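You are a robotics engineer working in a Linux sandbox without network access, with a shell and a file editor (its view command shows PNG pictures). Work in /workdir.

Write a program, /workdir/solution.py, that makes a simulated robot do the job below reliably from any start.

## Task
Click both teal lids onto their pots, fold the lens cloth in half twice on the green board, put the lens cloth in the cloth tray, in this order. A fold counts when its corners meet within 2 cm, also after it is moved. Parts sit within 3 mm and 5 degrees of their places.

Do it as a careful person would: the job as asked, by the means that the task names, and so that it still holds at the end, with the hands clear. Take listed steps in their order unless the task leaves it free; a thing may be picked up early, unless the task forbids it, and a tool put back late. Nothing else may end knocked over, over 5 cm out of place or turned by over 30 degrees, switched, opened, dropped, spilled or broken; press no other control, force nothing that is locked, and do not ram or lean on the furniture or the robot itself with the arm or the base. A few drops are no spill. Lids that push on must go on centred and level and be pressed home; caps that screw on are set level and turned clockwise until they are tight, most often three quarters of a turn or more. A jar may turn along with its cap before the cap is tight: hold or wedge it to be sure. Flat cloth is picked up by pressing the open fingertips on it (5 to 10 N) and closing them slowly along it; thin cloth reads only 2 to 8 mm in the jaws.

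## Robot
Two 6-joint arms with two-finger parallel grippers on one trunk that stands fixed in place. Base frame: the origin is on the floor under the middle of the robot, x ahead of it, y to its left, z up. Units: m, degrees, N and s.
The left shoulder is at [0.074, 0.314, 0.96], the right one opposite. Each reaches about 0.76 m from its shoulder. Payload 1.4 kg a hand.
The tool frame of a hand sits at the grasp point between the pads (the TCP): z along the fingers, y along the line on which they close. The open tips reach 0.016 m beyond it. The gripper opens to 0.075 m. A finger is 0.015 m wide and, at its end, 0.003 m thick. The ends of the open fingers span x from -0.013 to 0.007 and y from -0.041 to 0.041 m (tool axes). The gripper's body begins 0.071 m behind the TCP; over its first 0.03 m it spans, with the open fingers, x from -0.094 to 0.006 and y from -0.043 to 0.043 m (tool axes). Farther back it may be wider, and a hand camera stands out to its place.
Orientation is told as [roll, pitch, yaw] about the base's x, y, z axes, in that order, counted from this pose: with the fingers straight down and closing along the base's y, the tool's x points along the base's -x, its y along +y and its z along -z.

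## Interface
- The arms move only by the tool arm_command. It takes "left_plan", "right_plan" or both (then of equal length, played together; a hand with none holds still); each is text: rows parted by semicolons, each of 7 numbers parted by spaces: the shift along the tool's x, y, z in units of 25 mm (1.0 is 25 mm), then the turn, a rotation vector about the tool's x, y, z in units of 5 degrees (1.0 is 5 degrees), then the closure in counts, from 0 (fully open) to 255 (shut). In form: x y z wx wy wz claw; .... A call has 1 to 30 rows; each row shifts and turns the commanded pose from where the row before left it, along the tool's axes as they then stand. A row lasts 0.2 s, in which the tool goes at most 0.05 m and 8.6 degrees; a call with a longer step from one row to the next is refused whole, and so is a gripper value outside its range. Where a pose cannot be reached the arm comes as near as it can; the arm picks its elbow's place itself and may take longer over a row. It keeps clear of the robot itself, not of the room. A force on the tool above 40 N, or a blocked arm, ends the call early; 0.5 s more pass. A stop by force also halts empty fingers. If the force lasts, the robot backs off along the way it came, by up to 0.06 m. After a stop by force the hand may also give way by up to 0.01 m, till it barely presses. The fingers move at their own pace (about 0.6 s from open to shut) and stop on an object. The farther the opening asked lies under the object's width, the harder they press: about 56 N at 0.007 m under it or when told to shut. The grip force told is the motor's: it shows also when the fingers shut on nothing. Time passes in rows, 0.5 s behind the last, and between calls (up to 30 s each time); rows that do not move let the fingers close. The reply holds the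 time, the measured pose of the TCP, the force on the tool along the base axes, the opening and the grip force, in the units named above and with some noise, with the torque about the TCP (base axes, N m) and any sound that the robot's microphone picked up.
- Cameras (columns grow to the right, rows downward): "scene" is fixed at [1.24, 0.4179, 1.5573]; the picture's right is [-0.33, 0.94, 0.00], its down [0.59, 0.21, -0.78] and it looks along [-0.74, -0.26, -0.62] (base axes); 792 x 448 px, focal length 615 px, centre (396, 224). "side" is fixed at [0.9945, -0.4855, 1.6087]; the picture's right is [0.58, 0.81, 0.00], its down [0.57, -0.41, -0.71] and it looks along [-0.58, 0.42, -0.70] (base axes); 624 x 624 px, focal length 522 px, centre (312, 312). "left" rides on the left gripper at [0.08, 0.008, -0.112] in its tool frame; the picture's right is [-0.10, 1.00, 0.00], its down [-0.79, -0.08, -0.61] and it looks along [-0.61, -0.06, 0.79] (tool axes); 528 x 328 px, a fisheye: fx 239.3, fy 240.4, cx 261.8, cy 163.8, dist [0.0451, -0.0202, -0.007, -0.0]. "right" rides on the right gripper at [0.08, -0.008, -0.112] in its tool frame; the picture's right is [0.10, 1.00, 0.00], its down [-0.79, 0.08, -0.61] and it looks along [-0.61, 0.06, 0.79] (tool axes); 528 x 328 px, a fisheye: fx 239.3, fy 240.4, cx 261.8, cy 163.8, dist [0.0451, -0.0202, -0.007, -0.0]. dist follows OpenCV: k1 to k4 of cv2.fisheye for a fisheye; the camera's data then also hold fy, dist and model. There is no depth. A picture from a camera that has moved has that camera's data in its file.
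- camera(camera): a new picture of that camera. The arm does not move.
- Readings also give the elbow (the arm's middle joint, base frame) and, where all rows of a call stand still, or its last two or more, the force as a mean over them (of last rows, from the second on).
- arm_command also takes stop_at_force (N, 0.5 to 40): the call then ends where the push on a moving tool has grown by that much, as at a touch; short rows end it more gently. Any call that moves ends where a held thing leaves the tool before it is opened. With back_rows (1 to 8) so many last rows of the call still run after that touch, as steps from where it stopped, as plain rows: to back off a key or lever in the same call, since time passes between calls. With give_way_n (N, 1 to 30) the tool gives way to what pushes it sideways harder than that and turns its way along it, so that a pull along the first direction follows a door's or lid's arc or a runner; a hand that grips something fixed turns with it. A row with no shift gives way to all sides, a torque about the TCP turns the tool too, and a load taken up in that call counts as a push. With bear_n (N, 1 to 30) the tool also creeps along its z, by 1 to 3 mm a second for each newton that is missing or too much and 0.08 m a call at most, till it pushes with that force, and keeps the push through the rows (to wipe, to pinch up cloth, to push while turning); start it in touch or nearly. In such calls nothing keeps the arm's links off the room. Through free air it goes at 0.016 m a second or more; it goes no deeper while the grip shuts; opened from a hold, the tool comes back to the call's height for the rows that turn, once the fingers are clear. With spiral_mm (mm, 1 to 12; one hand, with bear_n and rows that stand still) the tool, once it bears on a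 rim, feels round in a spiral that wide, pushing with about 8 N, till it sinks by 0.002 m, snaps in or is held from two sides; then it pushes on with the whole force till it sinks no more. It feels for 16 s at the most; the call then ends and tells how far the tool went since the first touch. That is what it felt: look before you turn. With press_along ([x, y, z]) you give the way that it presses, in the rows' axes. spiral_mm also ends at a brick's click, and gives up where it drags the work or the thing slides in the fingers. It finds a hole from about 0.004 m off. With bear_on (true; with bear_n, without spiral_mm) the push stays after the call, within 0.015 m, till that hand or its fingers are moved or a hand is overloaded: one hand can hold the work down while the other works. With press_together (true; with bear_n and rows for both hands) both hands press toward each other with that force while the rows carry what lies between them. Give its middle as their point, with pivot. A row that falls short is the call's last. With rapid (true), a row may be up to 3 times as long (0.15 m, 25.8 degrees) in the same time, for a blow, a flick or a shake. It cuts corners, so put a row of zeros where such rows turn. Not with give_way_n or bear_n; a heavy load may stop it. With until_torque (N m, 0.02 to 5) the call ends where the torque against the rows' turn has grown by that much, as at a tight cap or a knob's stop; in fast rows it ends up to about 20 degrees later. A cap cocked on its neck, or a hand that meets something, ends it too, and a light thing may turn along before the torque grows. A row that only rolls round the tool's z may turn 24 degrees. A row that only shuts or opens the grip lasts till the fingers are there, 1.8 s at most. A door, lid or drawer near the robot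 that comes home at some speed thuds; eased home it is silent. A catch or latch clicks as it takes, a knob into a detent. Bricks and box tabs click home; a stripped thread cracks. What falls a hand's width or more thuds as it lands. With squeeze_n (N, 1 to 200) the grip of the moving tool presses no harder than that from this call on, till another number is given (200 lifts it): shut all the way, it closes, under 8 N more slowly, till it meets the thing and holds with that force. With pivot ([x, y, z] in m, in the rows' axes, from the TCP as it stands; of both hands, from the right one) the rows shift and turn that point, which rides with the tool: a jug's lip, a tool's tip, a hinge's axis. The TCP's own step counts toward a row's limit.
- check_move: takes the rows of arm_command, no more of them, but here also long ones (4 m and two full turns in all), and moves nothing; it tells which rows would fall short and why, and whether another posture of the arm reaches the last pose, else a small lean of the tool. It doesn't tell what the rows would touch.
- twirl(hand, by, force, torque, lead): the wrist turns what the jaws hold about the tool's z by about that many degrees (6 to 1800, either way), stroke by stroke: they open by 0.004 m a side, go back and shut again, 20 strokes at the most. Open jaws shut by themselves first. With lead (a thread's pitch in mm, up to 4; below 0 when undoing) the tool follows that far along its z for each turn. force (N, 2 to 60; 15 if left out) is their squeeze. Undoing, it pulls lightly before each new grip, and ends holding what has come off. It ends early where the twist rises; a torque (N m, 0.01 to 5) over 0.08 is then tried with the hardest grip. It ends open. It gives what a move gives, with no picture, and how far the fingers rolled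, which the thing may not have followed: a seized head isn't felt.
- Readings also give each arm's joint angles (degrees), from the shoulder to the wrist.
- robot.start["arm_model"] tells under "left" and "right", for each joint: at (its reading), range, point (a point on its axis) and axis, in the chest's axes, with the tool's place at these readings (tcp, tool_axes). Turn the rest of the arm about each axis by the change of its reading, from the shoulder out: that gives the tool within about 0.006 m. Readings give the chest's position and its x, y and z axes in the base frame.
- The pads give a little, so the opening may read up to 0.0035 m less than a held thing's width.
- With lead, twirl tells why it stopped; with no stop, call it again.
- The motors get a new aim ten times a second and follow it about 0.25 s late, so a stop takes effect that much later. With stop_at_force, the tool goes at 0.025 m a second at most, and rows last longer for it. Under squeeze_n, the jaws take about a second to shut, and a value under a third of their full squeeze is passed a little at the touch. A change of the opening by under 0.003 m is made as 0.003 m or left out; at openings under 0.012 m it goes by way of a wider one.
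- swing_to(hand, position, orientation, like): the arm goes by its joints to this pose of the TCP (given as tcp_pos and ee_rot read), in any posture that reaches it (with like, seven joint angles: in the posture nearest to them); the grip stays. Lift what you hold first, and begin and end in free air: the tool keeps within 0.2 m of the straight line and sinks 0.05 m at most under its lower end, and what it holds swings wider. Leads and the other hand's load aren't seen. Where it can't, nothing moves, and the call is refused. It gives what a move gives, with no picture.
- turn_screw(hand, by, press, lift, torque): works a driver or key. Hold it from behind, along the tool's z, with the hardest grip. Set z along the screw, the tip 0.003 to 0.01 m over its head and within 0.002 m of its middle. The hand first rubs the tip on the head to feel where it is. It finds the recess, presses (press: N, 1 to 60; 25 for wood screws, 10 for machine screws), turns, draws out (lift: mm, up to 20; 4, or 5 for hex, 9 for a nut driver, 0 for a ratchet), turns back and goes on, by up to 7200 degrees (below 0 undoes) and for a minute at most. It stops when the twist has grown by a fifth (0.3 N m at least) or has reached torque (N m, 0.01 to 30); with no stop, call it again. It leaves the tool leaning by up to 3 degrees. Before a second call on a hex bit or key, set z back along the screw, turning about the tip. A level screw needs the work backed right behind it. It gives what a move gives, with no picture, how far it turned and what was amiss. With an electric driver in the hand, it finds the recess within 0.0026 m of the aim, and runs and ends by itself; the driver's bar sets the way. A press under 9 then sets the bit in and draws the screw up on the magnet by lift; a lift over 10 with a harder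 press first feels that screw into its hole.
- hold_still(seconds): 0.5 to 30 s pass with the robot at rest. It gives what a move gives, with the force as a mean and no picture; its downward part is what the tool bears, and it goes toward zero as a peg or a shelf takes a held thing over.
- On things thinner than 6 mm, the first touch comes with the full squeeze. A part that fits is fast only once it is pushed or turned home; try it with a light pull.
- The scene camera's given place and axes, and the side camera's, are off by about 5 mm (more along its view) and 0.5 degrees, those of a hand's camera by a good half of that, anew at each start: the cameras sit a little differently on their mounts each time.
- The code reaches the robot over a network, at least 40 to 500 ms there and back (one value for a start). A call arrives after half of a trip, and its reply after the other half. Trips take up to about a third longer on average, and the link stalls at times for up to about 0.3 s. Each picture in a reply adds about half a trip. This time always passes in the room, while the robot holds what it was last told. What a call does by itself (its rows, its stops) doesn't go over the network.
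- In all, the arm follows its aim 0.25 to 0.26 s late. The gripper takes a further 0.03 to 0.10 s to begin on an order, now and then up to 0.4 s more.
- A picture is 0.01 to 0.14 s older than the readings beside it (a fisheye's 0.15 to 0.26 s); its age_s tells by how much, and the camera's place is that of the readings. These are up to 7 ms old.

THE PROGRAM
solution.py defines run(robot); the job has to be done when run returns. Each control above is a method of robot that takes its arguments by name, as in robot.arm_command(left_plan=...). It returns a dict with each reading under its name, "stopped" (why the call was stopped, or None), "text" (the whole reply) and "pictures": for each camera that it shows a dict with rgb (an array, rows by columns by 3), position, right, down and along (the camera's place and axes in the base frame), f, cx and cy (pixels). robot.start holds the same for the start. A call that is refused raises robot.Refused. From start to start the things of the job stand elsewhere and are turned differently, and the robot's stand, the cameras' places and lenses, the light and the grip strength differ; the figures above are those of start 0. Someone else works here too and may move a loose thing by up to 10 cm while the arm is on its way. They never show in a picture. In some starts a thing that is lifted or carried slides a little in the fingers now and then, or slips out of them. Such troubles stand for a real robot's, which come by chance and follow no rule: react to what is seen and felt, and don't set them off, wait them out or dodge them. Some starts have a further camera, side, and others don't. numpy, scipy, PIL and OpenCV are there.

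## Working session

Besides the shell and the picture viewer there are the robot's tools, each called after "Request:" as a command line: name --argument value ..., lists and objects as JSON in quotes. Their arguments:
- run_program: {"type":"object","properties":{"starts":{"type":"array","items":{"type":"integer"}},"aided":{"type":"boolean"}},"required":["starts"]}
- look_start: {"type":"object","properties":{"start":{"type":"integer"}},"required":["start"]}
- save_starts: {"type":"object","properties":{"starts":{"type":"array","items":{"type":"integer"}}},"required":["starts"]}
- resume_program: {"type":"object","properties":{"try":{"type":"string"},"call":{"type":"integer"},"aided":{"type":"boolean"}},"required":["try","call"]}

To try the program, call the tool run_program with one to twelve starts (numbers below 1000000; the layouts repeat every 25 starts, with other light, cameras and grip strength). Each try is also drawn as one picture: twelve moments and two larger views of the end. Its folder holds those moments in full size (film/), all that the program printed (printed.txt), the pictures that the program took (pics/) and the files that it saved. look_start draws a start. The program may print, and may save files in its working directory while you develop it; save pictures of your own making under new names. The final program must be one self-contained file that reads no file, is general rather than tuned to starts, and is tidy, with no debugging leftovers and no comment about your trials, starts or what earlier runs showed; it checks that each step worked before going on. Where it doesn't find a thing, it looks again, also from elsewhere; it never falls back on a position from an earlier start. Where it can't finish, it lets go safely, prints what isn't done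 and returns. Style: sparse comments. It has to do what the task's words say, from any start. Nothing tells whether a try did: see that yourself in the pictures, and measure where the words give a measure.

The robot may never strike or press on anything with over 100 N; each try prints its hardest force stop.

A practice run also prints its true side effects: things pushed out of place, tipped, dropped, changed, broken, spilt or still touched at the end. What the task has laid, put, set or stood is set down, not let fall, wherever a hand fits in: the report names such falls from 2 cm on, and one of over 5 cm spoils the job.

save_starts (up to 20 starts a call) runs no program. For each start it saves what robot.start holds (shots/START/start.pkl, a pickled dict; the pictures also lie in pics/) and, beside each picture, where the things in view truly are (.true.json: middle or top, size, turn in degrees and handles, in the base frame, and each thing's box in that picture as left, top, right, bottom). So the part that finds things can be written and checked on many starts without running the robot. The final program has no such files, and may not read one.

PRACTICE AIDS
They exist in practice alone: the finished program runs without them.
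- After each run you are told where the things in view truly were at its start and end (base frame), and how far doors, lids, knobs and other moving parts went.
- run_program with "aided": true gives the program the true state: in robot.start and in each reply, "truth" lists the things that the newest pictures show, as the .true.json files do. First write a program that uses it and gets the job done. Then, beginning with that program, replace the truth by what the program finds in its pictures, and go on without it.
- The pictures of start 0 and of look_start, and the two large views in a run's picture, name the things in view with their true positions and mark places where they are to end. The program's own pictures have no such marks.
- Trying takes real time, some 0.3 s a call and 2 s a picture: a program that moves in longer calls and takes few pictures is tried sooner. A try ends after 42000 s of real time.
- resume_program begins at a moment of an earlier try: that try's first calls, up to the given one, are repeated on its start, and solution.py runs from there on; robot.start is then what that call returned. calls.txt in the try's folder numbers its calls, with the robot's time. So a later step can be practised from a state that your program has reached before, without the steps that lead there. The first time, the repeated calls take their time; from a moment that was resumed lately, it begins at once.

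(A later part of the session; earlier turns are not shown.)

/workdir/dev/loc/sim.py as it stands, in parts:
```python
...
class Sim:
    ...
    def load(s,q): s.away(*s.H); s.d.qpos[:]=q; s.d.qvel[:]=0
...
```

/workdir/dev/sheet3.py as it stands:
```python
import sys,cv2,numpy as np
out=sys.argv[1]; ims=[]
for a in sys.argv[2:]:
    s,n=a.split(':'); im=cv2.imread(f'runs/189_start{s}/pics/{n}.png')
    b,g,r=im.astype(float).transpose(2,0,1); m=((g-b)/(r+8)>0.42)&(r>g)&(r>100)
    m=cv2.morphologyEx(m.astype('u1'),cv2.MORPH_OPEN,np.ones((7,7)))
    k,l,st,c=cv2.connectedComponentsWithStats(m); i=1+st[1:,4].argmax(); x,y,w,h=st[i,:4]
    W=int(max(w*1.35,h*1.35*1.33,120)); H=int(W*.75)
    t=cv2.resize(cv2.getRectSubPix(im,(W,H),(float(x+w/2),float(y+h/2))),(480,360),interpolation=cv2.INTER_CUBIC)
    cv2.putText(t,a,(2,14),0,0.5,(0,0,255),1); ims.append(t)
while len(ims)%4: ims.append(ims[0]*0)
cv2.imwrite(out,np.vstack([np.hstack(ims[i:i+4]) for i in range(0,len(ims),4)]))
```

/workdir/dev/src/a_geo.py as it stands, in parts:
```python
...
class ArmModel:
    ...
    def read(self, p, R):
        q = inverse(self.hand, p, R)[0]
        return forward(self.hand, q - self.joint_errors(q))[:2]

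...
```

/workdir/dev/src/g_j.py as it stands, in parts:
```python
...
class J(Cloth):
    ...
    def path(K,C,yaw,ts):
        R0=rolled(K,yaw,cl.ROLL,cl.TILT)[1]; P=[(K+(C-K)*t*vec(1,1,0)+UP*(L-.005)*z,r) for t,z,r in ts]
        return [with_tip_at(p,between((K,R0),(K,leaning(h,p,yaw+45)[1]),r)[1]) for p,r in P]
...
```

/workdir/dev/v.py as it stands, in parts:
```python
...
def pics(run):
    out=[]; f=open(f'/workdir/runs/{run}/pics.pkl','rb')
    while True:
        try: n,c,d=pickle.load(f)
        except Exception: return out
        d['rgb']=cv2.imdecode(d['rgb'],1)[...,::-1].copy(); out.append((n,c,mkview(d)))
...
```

View /workdir/dev/s_e.png

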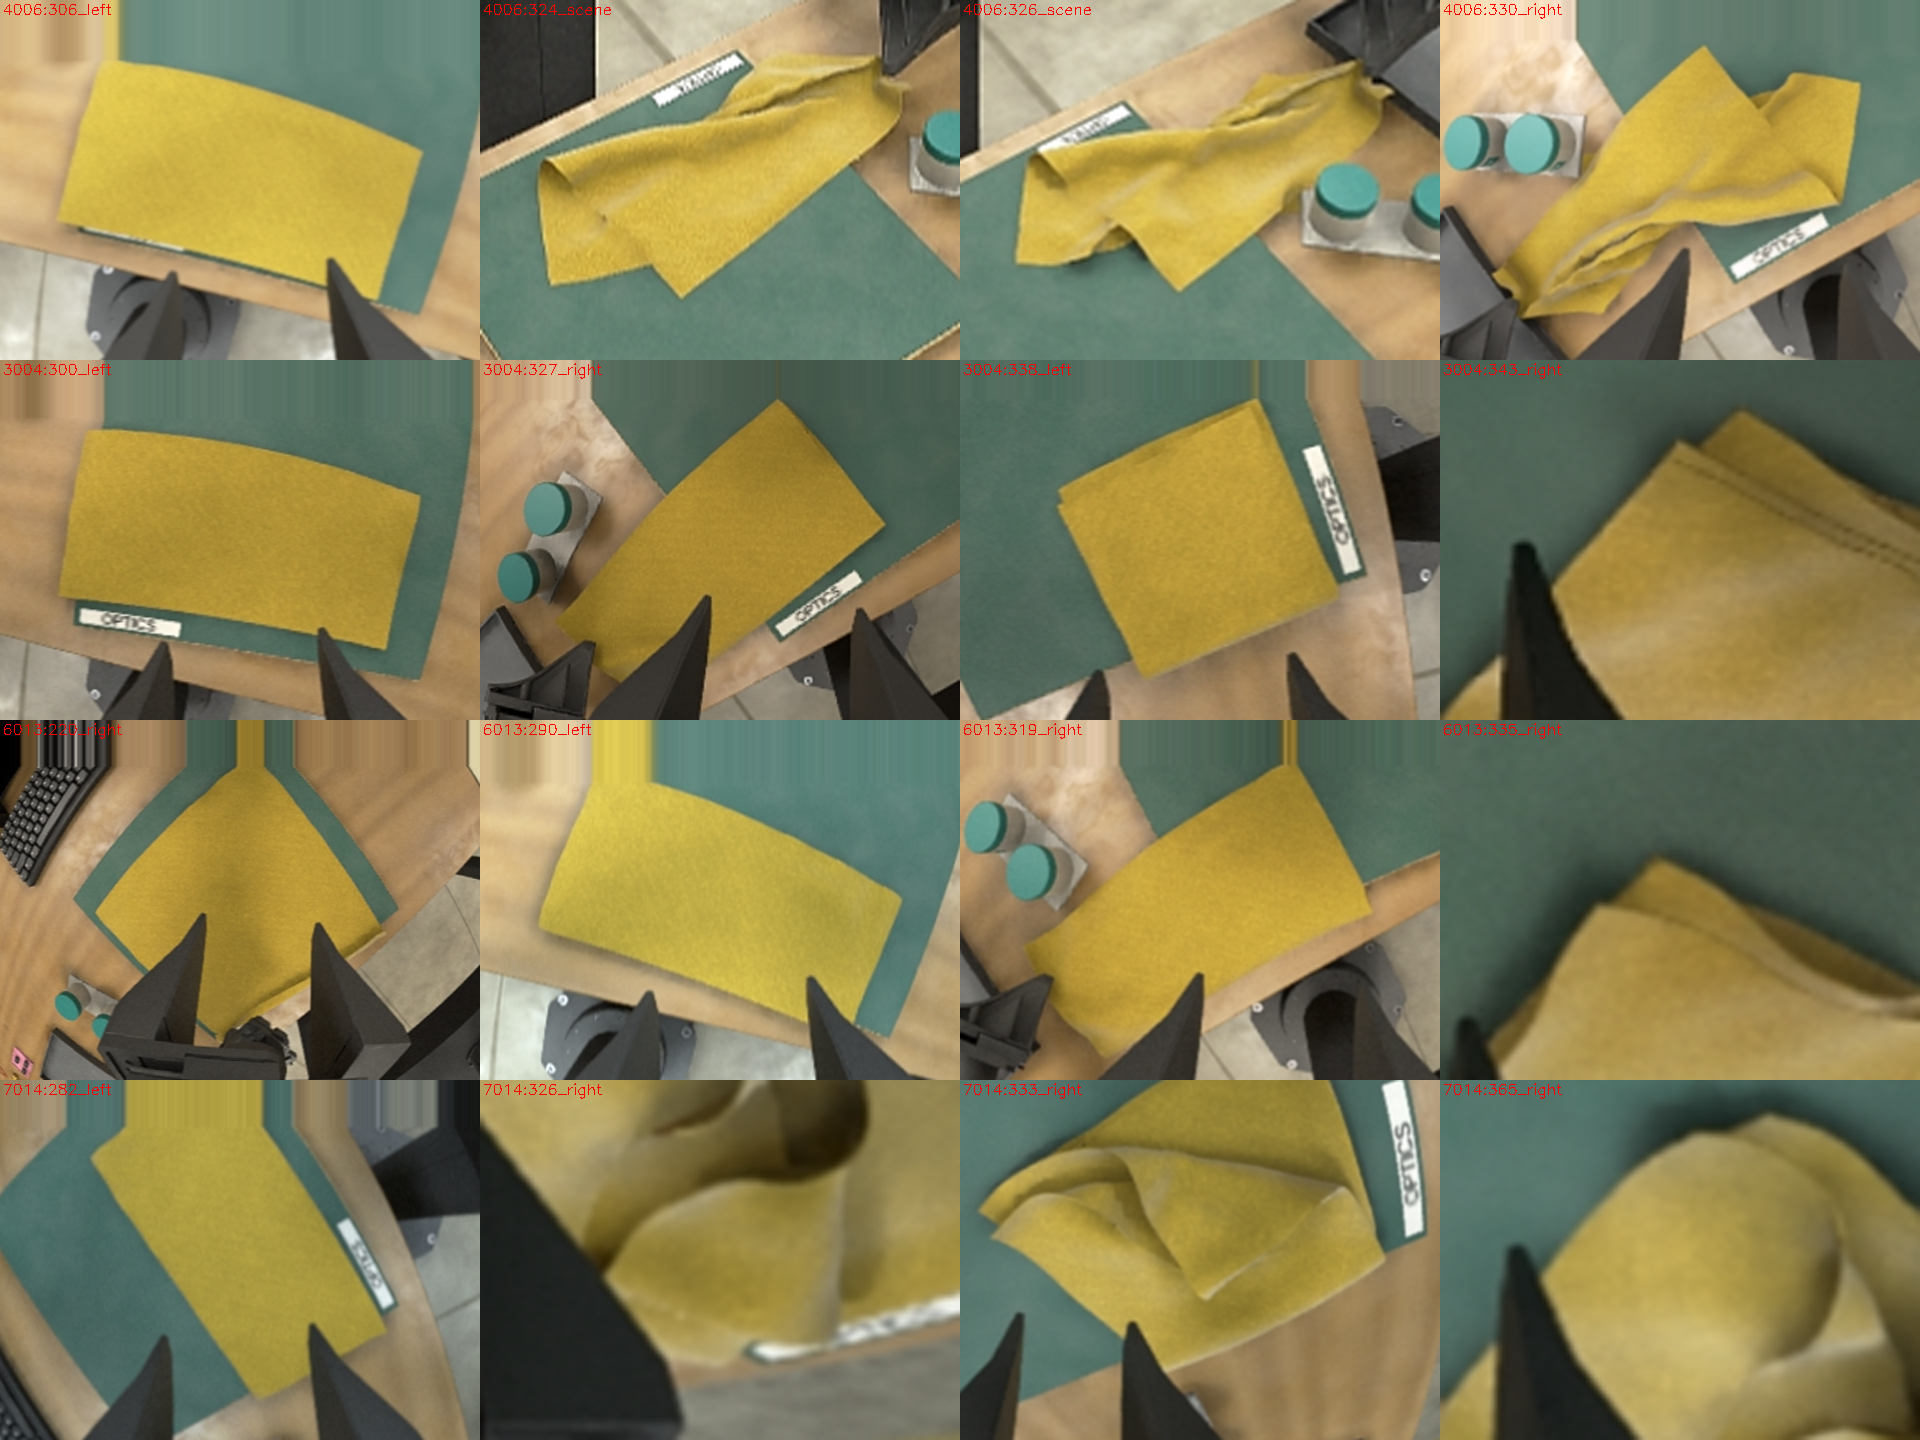

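```bash
cd /workdir; cat > dev/sheet4.py <<'E'
import sys,cv2,glob,os,numpy as np
ims=[]
for s in (4006,6013,7014,3004,1001,2003,8015,9018,11022,5007,12021):
    fs=sorted(glob.glob(f'runs/189_start{s}/pics/*.png'),key=lambda f:int(os.path.basename(f).split('_')[0]))
    it=[(int(os.path.basename(f).split('_')[0]),os.path.basename(f).split('_')[1][:-4],f) for f in fs]
    i=next(i for i in range(len(it)) if it[i][0]>150 and it[i][1]=='left' and it[i+1][1]=='right' and it[i+1][0]-it[i][0]==2)
    print(s,[f'{n}{c[0]}' for n,c,f in it[i-2:i+16]])
    for k in (i-1,i,i+1):
        t=cv2.resize(cv2.imread(it[k][2]),(330,205),interpolation=cv2.INTER_AREA); cv2.putText(t,f'{s}:{it[k][0]}{it[k][1][0]}',(2,14),0,0.5,(0,0,255),1); ims.append(t)
while len(ims)%6: ims.append(ims[0]*0)
cv2.imwrite('dev/s_f.png',np.vstack([np.hstack(ims[i:i+6]) for i in range(0,len(ims),6)]))
E
python3 dev/sheet4.py; for d in runs/18[0-8]_*; do echo -n "$(basename $d): "; grep -h "faces z" $d/notes.txt 2>/dev/null| sed 's/.*faces z//' | tr '\n' ' '; echo; done | grep " w " | tail -40
```

```text
4006 ['242s', '246r', '256l', '258r', '276s', '280s', '284s', '288l', '302s', '306l', '324s', '326s', '330r', '332s', '336r', '349s', '351s', '355r']
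6013 ['216s', '220r', '230l', '232r', '260s', '264s', '268s', '272l', '286s', '290l', '307s', '309s', '313r', '315s', '319r', '326s', '330l', '335r']
7014 ['217s', '221r', '231l', '233r', '252s', '256s', '260s', '264l', '278s', '282l', '297s', '300s', '304r', '306s', '310r', '317s', '321l', '326r']
3004 ['235s', '239r', '249l', '251r', '270s', '274s', '278s', '282l', '296s', '300l', '315s', '317s', '321r', '323s', '327r', '334s', '338l', '343r']
1001 ['239s', '243r', '253l', '255r', '273s', '277s', '281s', '285l', '299s', '303l', '322s', '325s', '329r', '331s', '335r', '342s', '346l', '351r']
2003 ['226s', '230r', '240l', '242r', '260s', '264s', '268s', '272l', '286s', '290l', '306s', '308s', '312r', '314s', '318r', '325s', '329l', '334r']
8015 ['257s', '261r', '271l', '273r', '292s', '296s', '300s', '304l', '318s', '322l', '338s', '341s', '345r', '348s', '352r', '359s', '363l', '368r']
9018 ['227s', '231r', '241l', '243r', '262s', '266s', '270s', '274l', '288s', '292l', '310s', '313s', '317r', '319s', '323r', '329s', '333l', '338r']
11022 ['219s', '223r', '233l', '235r', '252s', '256s', '260s', '264l', '278s', '282l', '298s', '300s', '304r', '306s', '310r', '317s', '321l', '326r']
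5007 ['244s', '248r', '258l', '260r', '289s', '293s', '302s', '304s', '308r', '312r', '325s', '329l', '333l', '346l', '365s', '369r', '374r', '386r']
12021 ['234s', '238r', '248l', '250r', '279s', '283s', '292s', '294s', '298r', '302r', '315s', '319l', '323l', '336l', '347l', '369s', '373r', '390s']
181_start40:  3 [0, -1, 0] w 0.0019  7 [0, 0, -1] w 0.0024 
181_start43:  7 [-1, 0, -1] w 0.0019  9 [0, 0, 0] w 0.0035 
181_start44:  4 [0, 0, 1] w 0.0022  6 [2, 1, 0] w 0.0038 
181_start45:  6 [-1, 0, -1] w 0.0019  7 [-1, 0, 0] w 0.0026 
181_start46:  6 [2, 1, -1] w 0.002 
181_start49:  5 [1, 0, 0] w 0.002  5 [1, 0, 0] w 0.0032 
181_start50:  5 [0, 0, 0] w 0.002 
181_start52:  5 [1, 1, 0] w 0.0019 
181_start53:  2 [-1, 0, 0] w 0.0027  4 [1, 0, 0] w 0.0019  4 [0, 0, 0] w 0.0027 
182_start0:  3 [0, 0, -1] w 0.0022  3 [-1, 0, 0] w 0.0025 
182_start10:  4 [1, 0, 0] w 0.0018  4 [0, 1, 0] w 0.0024 
182_start11:  8 [1, 1, 0] w 0.0017  6 [0, 0, -1] w 0.0017  8 [0, 0, -1] w 0.0036 
182_start16:  1 [1, 0, 0] w 0.0019  2 [1, 0, 0] w 0.0026 
182_start2:  4 [0, 0, 0] w 0.0021  3 [0, 0, 0] w 0.0021  5 [1, 0, 1] w 0.0024 
182_start20:  6 [0, 0, 1] w 0.0018  4 [0, 1, 0] w 0.0028 
182_start21:  6 [2, 1, 0] w 0.0086  6 [0, 0, -1] w 0.0024  8 [-1, 0, 0] w 0.0022 
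182_start24:  5 [0, -1, 1] w 0.0088  4 [1, -1, 0] w 0.0022 
182_start5:  4 [1, 0, 0] w 0.0018 
182_start8:  3 [0, 0, 0] w 0.0019  3 [0, 0, 0] w 0.0048 
182_start9:  5 [1, 0, 1] w 0.0019 
188_start0:  3 [0, 1, -1] w 0.002  3 [0, 0, 0] w 0.0023  3 [0, 1, 0] w 0.002  7 [0, 0, -1] w 0.0023 
188_start12:  7 [0, 0, 0] w 0.002  9 [0, 0, 0] w 0.0035 
188_start16:  1 [0, 0, 1] w 0.0019  1 [0, 0, 0] w 0.0035 
188_start17:  5 [0, 0, 0] w 0.002  5 [0, -1, 0] w 0.002 
188_start2:  3 [0, 0, -1] w 0.0018  3 [0, 1, 0] w 0.0024 
188_start20:  4 [0, -1, 0] w 0.0018  3 [0, 0, 0] w 0.0018  4 [0, -2, 0] w 0.004 
188_start24:  5 [1, -1, 0] w 0.002  5 [0, 0, 0] w 0.0022  5 [0, 0, 0] w 0.0019  9 [0, 0, 0] w 0.0079  9 [0, -1, 0] w 0.0022 
188_start5:  8 [0, 0, -1] w 0.0018  6 [0, 0, 0] w 0.004  8 [0, 0, 0] w 0.002  6 [1, 0, 0] w 0.0035 
188_start8:  3 [1, 0, 0] w 0.0019  6 [1, 0, 0] w 0.0038  3 [0, -1, 0] w 0.0019  3 [1, -1, 1] w 0.0045 
188_start9:  7 [0, -1, 0] w 0.0019  7 [0, 0, -1] w 0.0019 
```

View /workdir/dev/s_f.png

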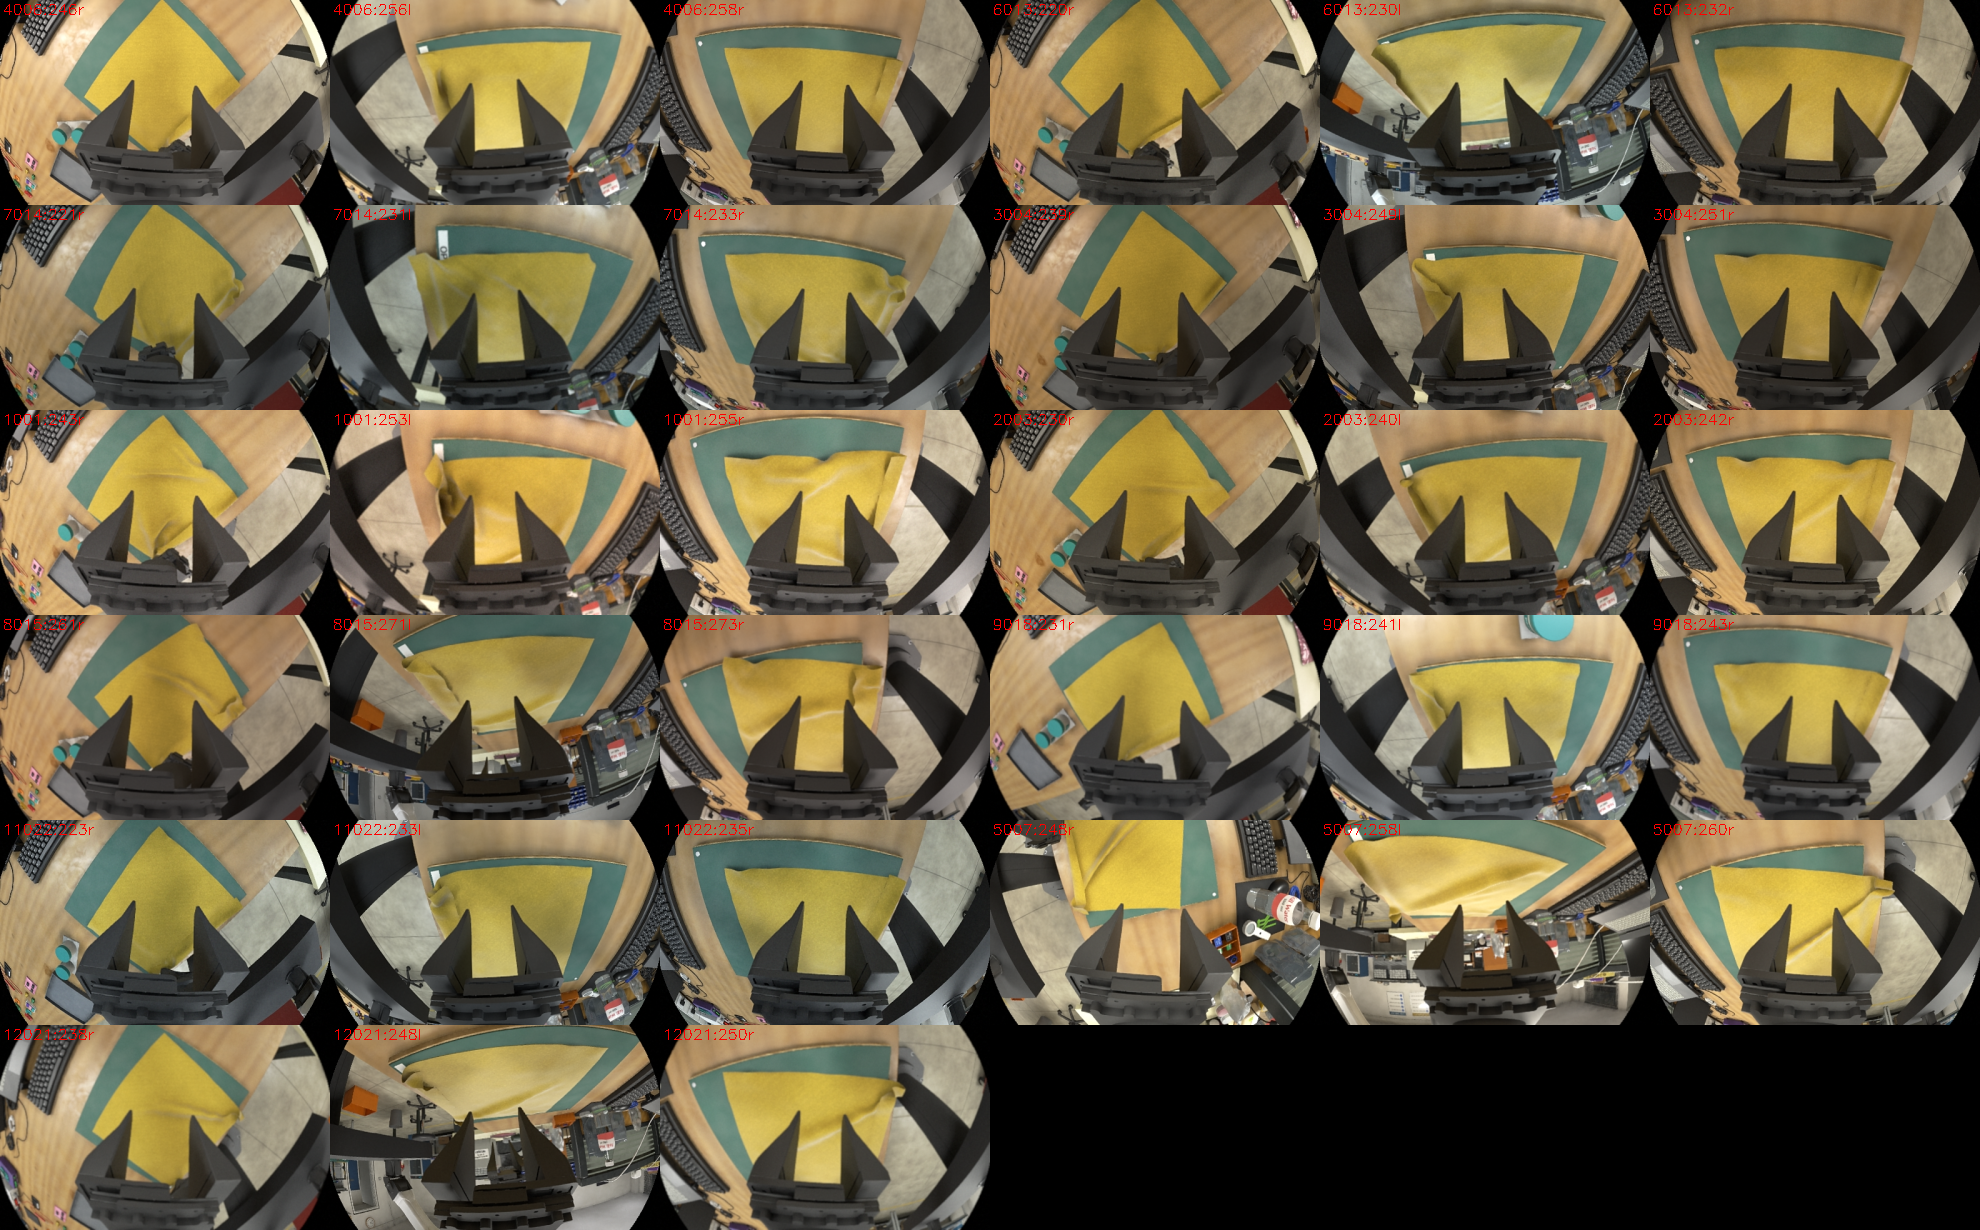

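```bash
cd /workdir; sed -n 1,215p dev/src/b_robot.py
```

```text
# ---------------------------------------------------------------- the robot

def plans(rows):
    """Each hand's rows of shift, turn and opening, written as the robot takes them."""
    return {hand + "_plan": ";".join(
        " ".join(f"{v:.4f}" for v in np.r_[shift / 0.025, np.degrees(turn) / 5])
        + f" {round(255 * (1 - opening / FULL_WIDTH))}" for shift, turn, opening in steps)
        for hand, steps in rows.items()}


class Arms:
    """Moves the hands through true poses and takes pictures with corrected cameras."""

    def __init__(self, robot):
        self.robot = robot
        self.reply = robot.start
        self.models = {hand: ArmModel(hand, robot.start) for hand in HANDS}
        self.fixed = [name for name in robot.start["pictures"] if name not in HANDS]
        self.fixed_poses = {}
        self.asked = {hand: self.reading(hand) for hand in HANDS}
        self.opening = {hand: FULL_WIDTH if self.width(hand) > 0.07 else 0.0 for hand in HANDS}
        self.push = {hand: np.zeros(3) for hand in HANDS}
        self.heard = ""

    def reading(self, hand):
        turn = Rotation.from_euler("xyz", self.reply[hand + "_ee_rot"], degrees=True).as_matrix()
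        return np.array(self.reply[hand + "_tcp_pos"], float), turn @ DOWN

    def pose(self, hand):
        return self.models[hand].true(*self.reading(hand))

    def aimed(self, hand):
        return self.models[hand].true(*self.asked[hand])

    def tip(self, hand):
        p, R = self.pose(hand)
        return p + R @ TIP

    def width(self, hand):
        return self.reply[hand + "_width"]

    def force(self, hand):
        return np.array(self.reply.get(hand + "_mean force", self.reply[hand + "_force"]), float)

    def correct(self, name, view):
        if name in HANDS:
            view.tool = self.models[name].true_tool(*view.told)
            view.p, view.R = self.models[name].true_camera(*view.told)
        elif name in self.fixed_poses:
            view.p, view.R = self.fixed_poses[name]
        return view

    def look(self, name):
        if name in HANDS:
            # A picture is older than the readings beside it, so the soft arm has to come to rest first.
            self.reply = self.robot.hold_still(seconds=0.7)
        return self.correct(name, View(self.robot.camera(camera=name)["pictures"][name]))

    def send(self, rows, **options):
        self.reply = self.robot.arm_command(**plans(rows), **options)
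        self.heard += str(self.reply.get("heard", ""))
        short = [f"out of reach in {why}" for key, why in self.reply.items() if "out of reach" in key]
        stopped = self.reply["stopped"] or (short[0] if short else None)
        for hand, steps in rows.items():
            self.opening[hand] = steps[-1][2]
            if stopped:
                self.asked[hand], self.push[hand] = self.reading(hand), np.zeros(3)
        return stopped

    def follow(self, paths, skips=4, **options):
        """Play lists of (position, axes, opening), one row each; returns why it stopped, if it did."""
        now, steps = {hand: self.asked[hand] for hand in paths}, []
        for row in zip(*paths.values()):
            ends = {hand: self.models[hand].read(*goal[:2]) for hand, goal in zip(paths, row)}
            count = max(rows_needed(now[hand], ends[hand], 0.049, 8.4) for hand in paths)
            steps += [{hand: (*between(now[hand], ends[hand], i / count), goal[2]) for hand, goal in zip(paths, row)}
                      for i in range(1, count + 1)]
            now = ends
        now = dict(self.asked)
        for first in range(0, len(steps), 30):
            rows = {hand: [] for hand in paths}
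            for step in steps[first:first + 30]:
                for hand, (P, Q, opening) in step.items():
                    p, R = now[hand]
                    rows[hand].append((R.T @ (P - p), rot_log(R.T @ Q), opening))
                    now[hand] = P, Q
            stopped = self.send(rows, **options)
            if stopped: self.robot.say('STOP', stopped[:90], [self.width(h) for h in paths])  # DEBUG
            if not stopped:
                continue
            # The way goes on past a pose out of reach, and after a loose fold has dropped out of the jaws.
            short = stopped.startswith("out of reach")
            if short or "left the tool" in stopped and all(self.width(hand) > 0.0005 for hand in paths):
                row = int(re.search(r"\d+", stopped)[0])
                rest = steps[first + (row + 2 if short else max(row - 1, 1)):] or steps[-1:] * (row + first < len(steps))
                if rest and skips:
                    return self.follow({hand: [(*self.models[hand].true(*step[hand][:2]), step[hand][2]) for step in rest]
                                        for hand in paths}, skips - 1, **options)
                if all(norm(steps[-1][hand][0] - self.reading(hand)[0]) < 0.015 for hand in paths):
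                    return None
            return stopped
        for hand in paths:
            # The commanded pose is not told, so its estimate is drawn toward the readings.
            off = norm(now[hand][0] - self.reading(hand)[0]) + 1e-6
            self.asked[hand] = between(now[hand], self.reading(hand), max(0.25, 1 - 0.003 / off))
        return None

    def move(self, goals, step=0.04, turn=7.5, rest=0, **options):
        """Straight legs through goals, which hold for each hand a list of (position, axes[, opening])."""
        paths = {hand: [] for hand in goals}
        now = {hand: (*self.aimed(hand), self.opening[hand]) for hand in goals}
        for leg in zip(*goals.values()):
            count = max(rows_needed(now[hand], goal, step, turn) for hand, goal in zip(goals, leg))
            for hand, goal in zip(goals, leg):
                opening = goal[2] if len(goal) > 2 else now[hand][2]
                paths[hand] += [(*between(now[hand], goal, i / count), opening) for i in range(1, count + 1)]
                now[hand] = (goal[0], goal[1], opening)
        return self.follow({hand: path + path[-1:] * rest for hand, path in paths.items()}, **options)

    def go(self, hand, *goals, **options):
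        return self.move({hand: goals}, **options)

    def settle(self, goals, within=0.001, tries=3, **options):
        """Make up for what the soft joints leave the hands short of their poses."""
        for _ in range(tries):
            rows = {}
            for hand, goal in goals.items():
                (p, R), (P, Q) = self.reading(hand), self.models[hand].read(*goal[:2])
                shift, turn = R.T @ (P - p), rot_log(R.T @ Q)
                if within < norm(shift) < 0.03:
                    rows[hand] = [(0.85 * shift, 0.6 * turn.clip(-0.05, 0.05), self.opening[hand])]
            if not rows or self.send(rows, **options):
                break
        for hand in goals:
            self.asked[hand] = self.reading(hand)

    def shift(self, shifts):
        """Shift the hands' aims by one row, however far the hands lag behind them."""
        stopped = self.send({hand: [(self.asked[hand][1].T @ shift, np.zeros(3), self.opening[hand])]
                             for hand, shift in shifts.items()})
        self.asked.update({hand: self.reading(hand) for hand in shifts})
        return stopped

    def fits(self, paths):
        """Whether the arms can take these poses one after the other, clear of the trunk and of each other."""
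        rows = {}
        for hand, path in paths.items():
            poses = [self.asked[hand]] + [self.models[hand].read(*pose) for pose in path]
            rows[hand] = [(R.T @ (P - p), rot_log(R.T @ Q), self.opening[hand]) for (p, R), (P, Q) in zip(poses, poses[1:])]
        return not any("would meet" in str(why) for why in self.robot.check_move(**plans(rows)).values())

    def grip(self, openings, rows=1, **options):
        """Change the openings evenly over so many rows, with the arms still."""
        still = np.zeros(3)
        return self.send({hand: [(still, still, w) for w in np.linspace(self.opening[hand], width, rows + 1)[1:]]
                          for hand, width in openings.items()}, **options)

    def press(self, forces, pace=1.5, rest=1):
        """Change the force with which fingertips push on what they touch, by pace newtons a row."""
        forces = {hand: np.zeros(3) + force for hand, force in forces.items()}
        count = min(28, 1 + int(max(norm(force - self.push[hand]) for hand, force in forces.items()) / pace))
        rows = {}
        for hand, force in forces.items():
            ramp = list(np.linspace(self.push[hand], force, count + 1)) + [force] * rest
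            poses = [pushing(hand, *self.asked[hand], f) for f in ramp]
            rows[hand] = [(R.T @ (P - p), rot_log(R.T @ Q), self.opening[hand])
                          for (p, R), (P, Q) in zip(poses, poses[1:])]
            self.push[hand] = force
        return self.send(rows)

    def relax(self, *hands):
        self.press({hand: 0 for hand in hands}, pace=4, rest=0)
        self.asked.update({hand: self.reading(hand) for hand in hands})

    def swing(self, goals, rest=0):
        """Go to poses along straight lines in the joints, which keeps within their ranges."""
        joints = {hand: (inverse(hand, *self.aimed(hand))[0], inverse(hand, *goal[:2])[0])
                  for hand, goal in goals.items()}

        def sweep(count):
            return {hand: [forward(hand, a + (b - a) * t)[:2] for t in np.linspace(0, 1, count + 1)]
                    for hand, (a, b) in joints.items()}

        paths = sweep(max(rows_needed(a, b, 0.045 / 8, 7.8 / 8)
                          for path in sweep(8).values() for a, b in zip(path, path[1:])))
        openings = {hand: goal[2] if len(goal) > 2 else self.opening[hand] for hand, goal in goals.items()}
        return self.follow({hand: [(*pose, openings[hand]) for pose in path[1:] + path[-1:] * rest]
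                            for hand, path in paths.items()})

    def reach(self, goals):
        """Swing empty hands to poses, by way of their parking places if something is in the way."""
        if not self.swing(goals):
            return None
        self.park(*goals)
        return self.swing(goals)

    def park(self, *hands):
        """Draw hands back beside the trunk, out of the cameras' way."""
        self.swing({hand: forward(hand, vec(25 if hand == "left" else -25, -22, 118, 58, 0, 0))[:2] for hand in hands})


# ---------------------------------------------------------------- the board and calibration

BENCH = Plan((0.2, -0.8), (0.9, 0.85), 0.003)


class Board:
    half = BOARD_HALF

    def __init__(self, centre, yaw):
        self.centre, self.yaw = np.asarray(centre, float), yaw

    def local(self, xy):
```

```bash
cd /workdir; for d in runs/18[0128]_*; do grep -hE "layed| half " $d/notes.txt 2>/dev/null | head -5 | sed -E 's/.*(layed|half).*STAG (\S+).*/\1\2/; s/layed/L/; s/half/H/' | tr '\n' ' ' | sed "s/^/$(basename $d): /"; echo; done | grep "L\[" | cut -c1-200; python3 dev/sheet3.py dev/s_g.png 5007:244_scene 5007:293_scene 5007:304_scene 5007:308_right 12021:234_scene 12021:283_scene 12021:294_scene 12021:298_right 7014:297_scene 7014:310_right 7014:321_left 6013:286_scene
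```

```text
181_start40: L[[-1,4,-1],[3,4,-1]] L[[0,3,-1],[3,3,-2]] H[[1,3,-1],[3,4,-1]] H[[0,3,-1],[2,4,-1]] [328] t536    reaches [42, 142] [38, 145] H 160 
181_start41: L[[-1,-7,0],[-14,-59,-11]] L[[-2,-6,1],[-13,-66,-11]] 
181_start43: L[[2,1,-1],[1,6,-2]] L[[3,2,-1],[1,4,-1]] H[[5,-3,0],[0,-2,-2]] H[[6,-3,1],[0,-1,-1]] [288] t538    reaches [39, 137] [39, 142] H 159 
181_start44: L[[0,-7,1],[0,3,0]] L[[1,-1,-1],[1,3,0]] H[[1,0,-1],[1,1,-1]] H[[2,-1,-1],[1,1,-1]] [291] t516    reaches [13, 139] [16, 140] H 159 
181_start45: L[[1,3,-4],[0,1,-3]] L[[2,2,-2],[1,0,-4]] L[[2,-5,3],[-7,-12,-12]] L[[3,-6,2],[-9,-12,-12]] H[[2,-4,1],[-8,-9,-10]] 
181_start46: L[[7,15,-20],[1,2,0]] L[[5,12,-22],[1,1,0]] H[[7,9,-23],[2,-1,-1]] H[[7,9,-21],[3,-2,-1]] [474] t766    reaches [40, 133] [40, 136] H 158 
181_start49: L[[-2,-1,-5],[7,-8,-18]] L[[-1,-3,-5],[6,-8,-16]] H[[0,-8,-2],[4,-12,-15]] H[[0,-9,-2],[1,-11,-7]] [499] t793    reaches [38, 136] [35, 139] H 160 
181_start50: L[[-149,54,22],[-94,72,3]] L[[-139,94,12],[-84,79,0]] L[[-158,72,25],[-96,70,1]] L[[-2,4,-9],[1,5,-1]] L[[-1,4,-7],[1,4,-1]] 
181_start52: L[[-170,89,12],[0,101,0]] L[[-129,110,7],[9,99,0]] L[[-153,119,14],[12,101,0]] L[[-47,-3,1],[3,13,-11]] L[[-49,-2,1],[4,12,-11]] 
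181_start53: L[[-11,3,2],[2,5,0]] L[[-4,5,3],[2,5,0]] H[[-2,1,1],[3,0,-1]] H[[-3,0,0],[3,0,-1]] [303] t462    reaches [34, 135] [32, 141] H 155 
181_start58: L[[-13,-11,-22],[-1,-1,0]] L[[-11,-10,-22],[-1,-2,0]] L[[0,-9,-16],[5,0,-1]] L[[0,-9,-17],[6,-1,-1]] 
182_start0: L[[1,-2,-1],[1,4,0]] L[[1,-2,-1],[1,4,0]] H[[2,-2,-1],[1,4,0]] H[[1,-2,-1],[2,3,-1]] [250] t394    reaches [38, 138] [36, 140] H 161 
182_start10: L[[-1,-1,-1],[0,6,-11]] L[[0,-1,-1],[0,4,-9]] H[[0,1,-1],[1,4,-10]] H[[0,1,-1],[0,3,-5]] [284] t440    reaches [34, 142] [32, 151] H 160 
182_start11: L[[0,6,-1],[4,0,-4]] L[[0,6,-2],[3,0,-1]] H[[-1,2,-2],[5,-2,-2]] H[[-1,1,-1],[6,-1,-2]] [320] t546    reaches [38, 135] [96, 205] H 159 
182_start16: L[[0,-1,-1],[2,0,-3]] L[[-1,2,0],[2,-1,-3]] H[[-1,2,-1],[2,-2,-4]] H[[0,0,-1],[2,-1,-1]] [366] t555    reaches [33, 138] [29, 143] H 160 
182_start2: L[[-13,-16,2],[3,-5,-15]] L[[-14,-15,3],[7,-6,-16]] H[[-13,-12,1],[4,-4,-16]] H[[-12,-13,1],[1,-2,-11]] [387] t632    reaches [36, 141] [36, 145] H 161 
182_start20: L[[1,-2,-4],[2,0,-5]] L[[0,-2,-5],[3,-1,-4]] H[[0,-1,-6],[4,-1,-4]] H[[1,1,-2],[4,0,-3]] [433] t665    reaches [40, 141] [43, 144] H 161 
182_start21: L[[-27,18,1],[34,23,-1]] L[[-28,17,0],[35,23,-1]] L[[-18,-4,4],[-28,1,0]] L[[-16,0,-10],[-5,6,0]] H[[-18,8,0],[1,6,0]] 
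182_start24: L[[6,-2,-5],[0,4,0]] L[[5,-1,-6],[-1,2,0]] H[[1,-5,-9],[0,-2,-1]] H[[1,-3,-7],[1,-1,-1]] H[[0,-5,-10],[1,-1,-1]] 
182_start5: L[[-5,7,-2],[3,3,0]] L[[-5,5,-2],[4,3,0]] H[[-5,2,-1],[5,0,0]] H[[-4,2,-1],[1,1,0]] [350] t568    reaches [36, 131] [40, 216] H 154 
182_start8: L[[1,-3,-1],[-1,1,0]] L[[1,-3,0],[-1,0,0]] H[[1,-1,0],[1,1,0]] H[[1,-2,0],[1,1,-1]] [378] t546    reaches [38, 141] [40, 147] H 161 
182_start9: L[[1,4,2],[1,2,-14]] L[[6,-1,6],[1,-1,-14]] H[[4,1,4],[1,-1,-13]] H[[4,2,1],[2,0,-12]] [567] t988    reaches [39, 141] [40, 148] H 159 
188_start0: L[[-9,-9,-2],[1,4,-1]] L[[-6,-6,-3],[2,3,0]] H[[-5,-6,-3],[2,3,0]] H[[-9,-7,0],[3,4,0]] [264] t430    reaches [40, 140] [34, 146] H 161 
188_start12: L[[-14,-13,4],[3,1,-9]] L[[1,1,-1],[3,0,-8]] H[[1,1,-3],[5,3,-8]] H[[1,3,-2],[3,3,-5]] [279] t456    reaches [40, 142] [39, 149] H 160 
188_start16: L[[-14,-6,-1],[5,6,0]] L[[-14,-9,-1],[6,4,0]] H[[-14,-10,0],[6,4,0]] H[[-13,-12,2],[5,4,0]] [306] t447    reaches [29, 137] [27, 142] H 160 
188_start17: L[[2,5,-2],[4,7,-19]] L[[2,6,-2],[5,6,-18]] H[[3,1,-1],[6,1,-18]] H[[1,2,-2],[5,4,-9]] [243] t422    reaches [38, 139] [32, 141] H 159 
188_start2: L[[-1,-4,0],[0,2,-8]] L[[0,-5,1],[0,1,-8]] H[[0,-1,-1],[1,4,-7]] H[[1,-1,0],[1,4,-5]] [231] t353    reaches [37, 144] [39, 148] H 161 
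188_start20: L[[14,-10,-3],[1,-8,-19]] L[[15,-10,-1],[2,-10,-18]] H[[13,-8,0],[3,-9,-18]] H[[13,-8,0],[1,-5,-11]] [273] t415    reaches [40, 142] [44, 149] H 162 
188_start21: L[[17,79,-2],[-54,182,-5]] L[[14,62,-13],[-42,166,-7]] L[[-3,40,-10],[-46,163,-9]] L[[-29,53,-20],[-29,152,-9]] 
188_start23: L[[-158,63,12],[-36,73,-10]] L[[-165,92,17],[-27,91,-5]] L[[-185,104,14],[-29,92,-2]] L[[-183,132,-1],[-28,92,-1]] L[[4,0,-8],[1,0,-1]] 
188_start24: L[[2,-3,0],[-8,-1,0]] L[[3,1,-1],[-1,1,-1]] H[[-3,-2,0],[1,-2,-1]] H[[-5,0,0],[1,-2,-1]] [271] t402    reaches [38, 140] [38, 139] H 160 
188_start5: L[[1,-1,0],[-1,3,-8]] L[[1,4,0],[0,2,-9]] H[[1,6,-1],[0,3,-8]] H[[2,5,-1],[0,3,-7]] [264] t394    reaches [38, 148] [36, 150] H 160 
188_start8: L[[0,-4,0],[4,-3,-2]] L[[0,-4,-1],[5,-2,-2]] H[[-1,-3,0],[4,-2,-1]] H[[-1,-4,0],[5,-2,-1]] [242] t350    reaches [39, 144] [38, 151] H 160 
188_start9: L[[-1,1,0],[-2,3,0]] L[[0,1,-1],[-1,5,0]] H[[0,0,-1],[0,5,0]] H[[1,-1,-1],[1,5,0]] [244] t366    reaches [38, 144] [39, 152] H 159 
```

View /workdir/dev/s_g.png

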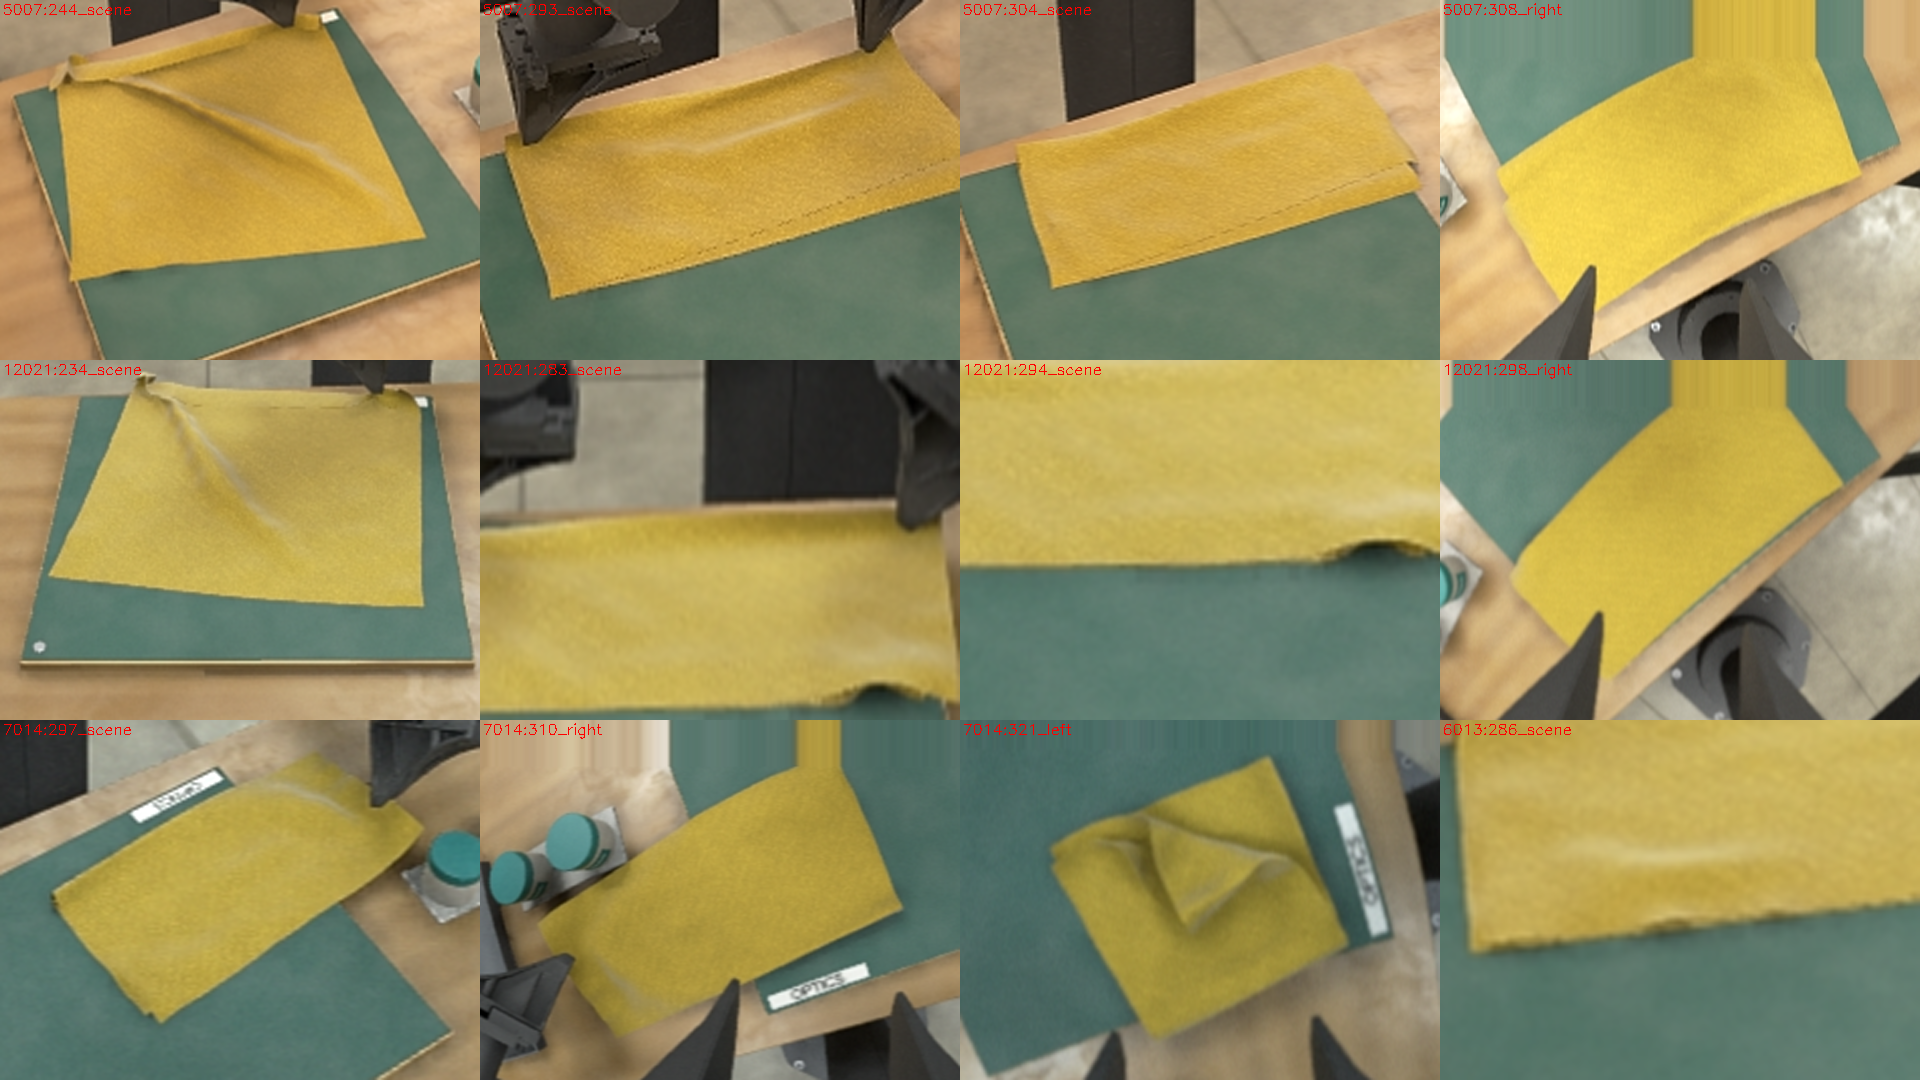

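```bash
cd /workdir; cat > dev/sheet5.py <<'E'
import sys,cv2,re,pickle,numpy as np
ims=[]
for d in ('182_start11','182_start5','182_start8','188_start12','188_start5'):
    L=open(f'runs/{d}/notes.txt').read().splitlines()
    i=next(i for i,l in enumerate(L) if 'faces z' in l); n=int(re.match(r'\[(\d+)',L[i])[1]); print(d,*[l[:170] for l in L[i-1:i+3]],sep='\n  ')
    f=open(f'runs/{d}/pics.pkl','rb'); P=[]
    while True:
        try: P.append(pickle.load(f))
        except Exception: break
    k=next(k for k,p in enumerate(P) if p[0]>n)
    for p in P[k-1:k+2]+[P[k+3]]:
        im=cv2.imdecode(p[2]['rgb'],1)
        if p[1]=='left': im=im[40:280,100:420]
        elif p[1]=='scene':
            b,g,r=im.astype(float).transpose(2,0,1); m=cv2.morphologyEx((((g-b)/(r+8)>0.42)&(r>g)&(r>100)).astype('u1'),cv2.MORPH_OPEN,np.ones((7,7))); _,l,st,c=cv2.connectedComponentsWithStats(m); im=cv2.getRectSubPix(im,(260,195),tuple(map(float,c[1+st[1:,4].argmax()])))
        t=cv2.resize(im,(400,280),interpolation=cv2.INTER_CUBIC); cv2.putText(t,f'{d}:{p[0]}{p[1][0]}',(2,14),0,0.5,(0,0,255),1); ims.append(t)
cv2.imwrite('dev/s_h.png',np.vstack([np.hstack(ims[i:i+4]) for i in range(0,len(ims),4)]))
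E
cd /workdir; python3 dev/sheet5.py; sed -n 306,325p runs/189_start4006/calls.txt >/dev/null
```

```text
182_start11
  [293] t505 STOP stopped in row 4 (left hand): the force on the tool changed by as much as was asked; the c [0.045]
  [299] t514    faces z 8 [1, 1, 0] w 0.0017
  [305] t521 drawn [8, -78] 23 107 28 tip [-75, 270] [[-42, 270], [-25, 195], [-24, -112], [24, -11]] open 0.38 top 30 l:w0.0017
  [312] t533 drawn [18, 7] 25 72 10 tip [-75, 372] [[-42, 371], [-10, 218], [37, 2], [10, 86]] open 0.33 top 29 l:w0.0017
182_start5
  [315] t526 half box[156, 308] at[-51, 44] yaw-0 rag5 wx[154, 157] wy[307, 316] jut 18 STAG [[-4,2,-1],[1,1,0]]  open 0.5 top 13
  [329] t547    faces z 4 [1, 0, 0] w 0.0018
  [335] t552 drawn [28, -51] 22 99 19 tip [-47, 271] [[11, -101], [15, 200], [-21, 277], [48, 2]] open 0.34 top 31 l:w0.0018
  [342] t560 drawn [49, -12] 21 47 5 tip [-47, 348] [[60, -16], [23, 224], [-19, 353], [35, 71]] open 0.28 top 28 l:w0.0018
182_start8
  [344] t502 half box[162, 323] at[-95, 33] yaw-0 rag2 wx[162, 160] wy[321, 324] jut 14 STAG [[1,-2,0],[1,1,-1]]  open 0.52 top 7
  [357] t522    faces z 3 [0, 0, 0] w 0.0019
  [363] t526 drawn [-85, -41] 2 161 4 tip [-64, 269] [[-28, 280], [-27, 280], [-8, -34], [-6, -32]] open 0.51 top 25 l:w0.0019
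  [370] t536 drawn [-84, 30] 3 160 3 tip [-62, 340] [[-25, 348], [-24, 349], [-5, 35], [-3, 36]] open 0.52 top 27 l:w0.0019
Traceback (most recent call last):
  File "/workdir/dev/sheet5.py", line 15, in <module>
    b,g,r=im.astype(float).transpose(2,0,1); m=cv2.morphologyEx((((g-b)/(r+8)>0.42)&(r>g)&(r>100)).astype('u1'),cv2.MORPH_OPEN,np.ones((7,7))); _,l,st,c=cv2.connectedComponentsWithStats(m); im=cv2.getRectSubPix(im,(260,195),tuple(map(float,c[1+st[1:,4].argmax()])))
                                                                                                                                                                                                                                                    ~~~~~~~~~~~~~~~^^
ValueError: attempt to get argmax of an empty sequence
```

View /workdir/dev/s_h.png

```text
The path /workdir/dev/s_h.png does not exist. Please provide a valid path.
```

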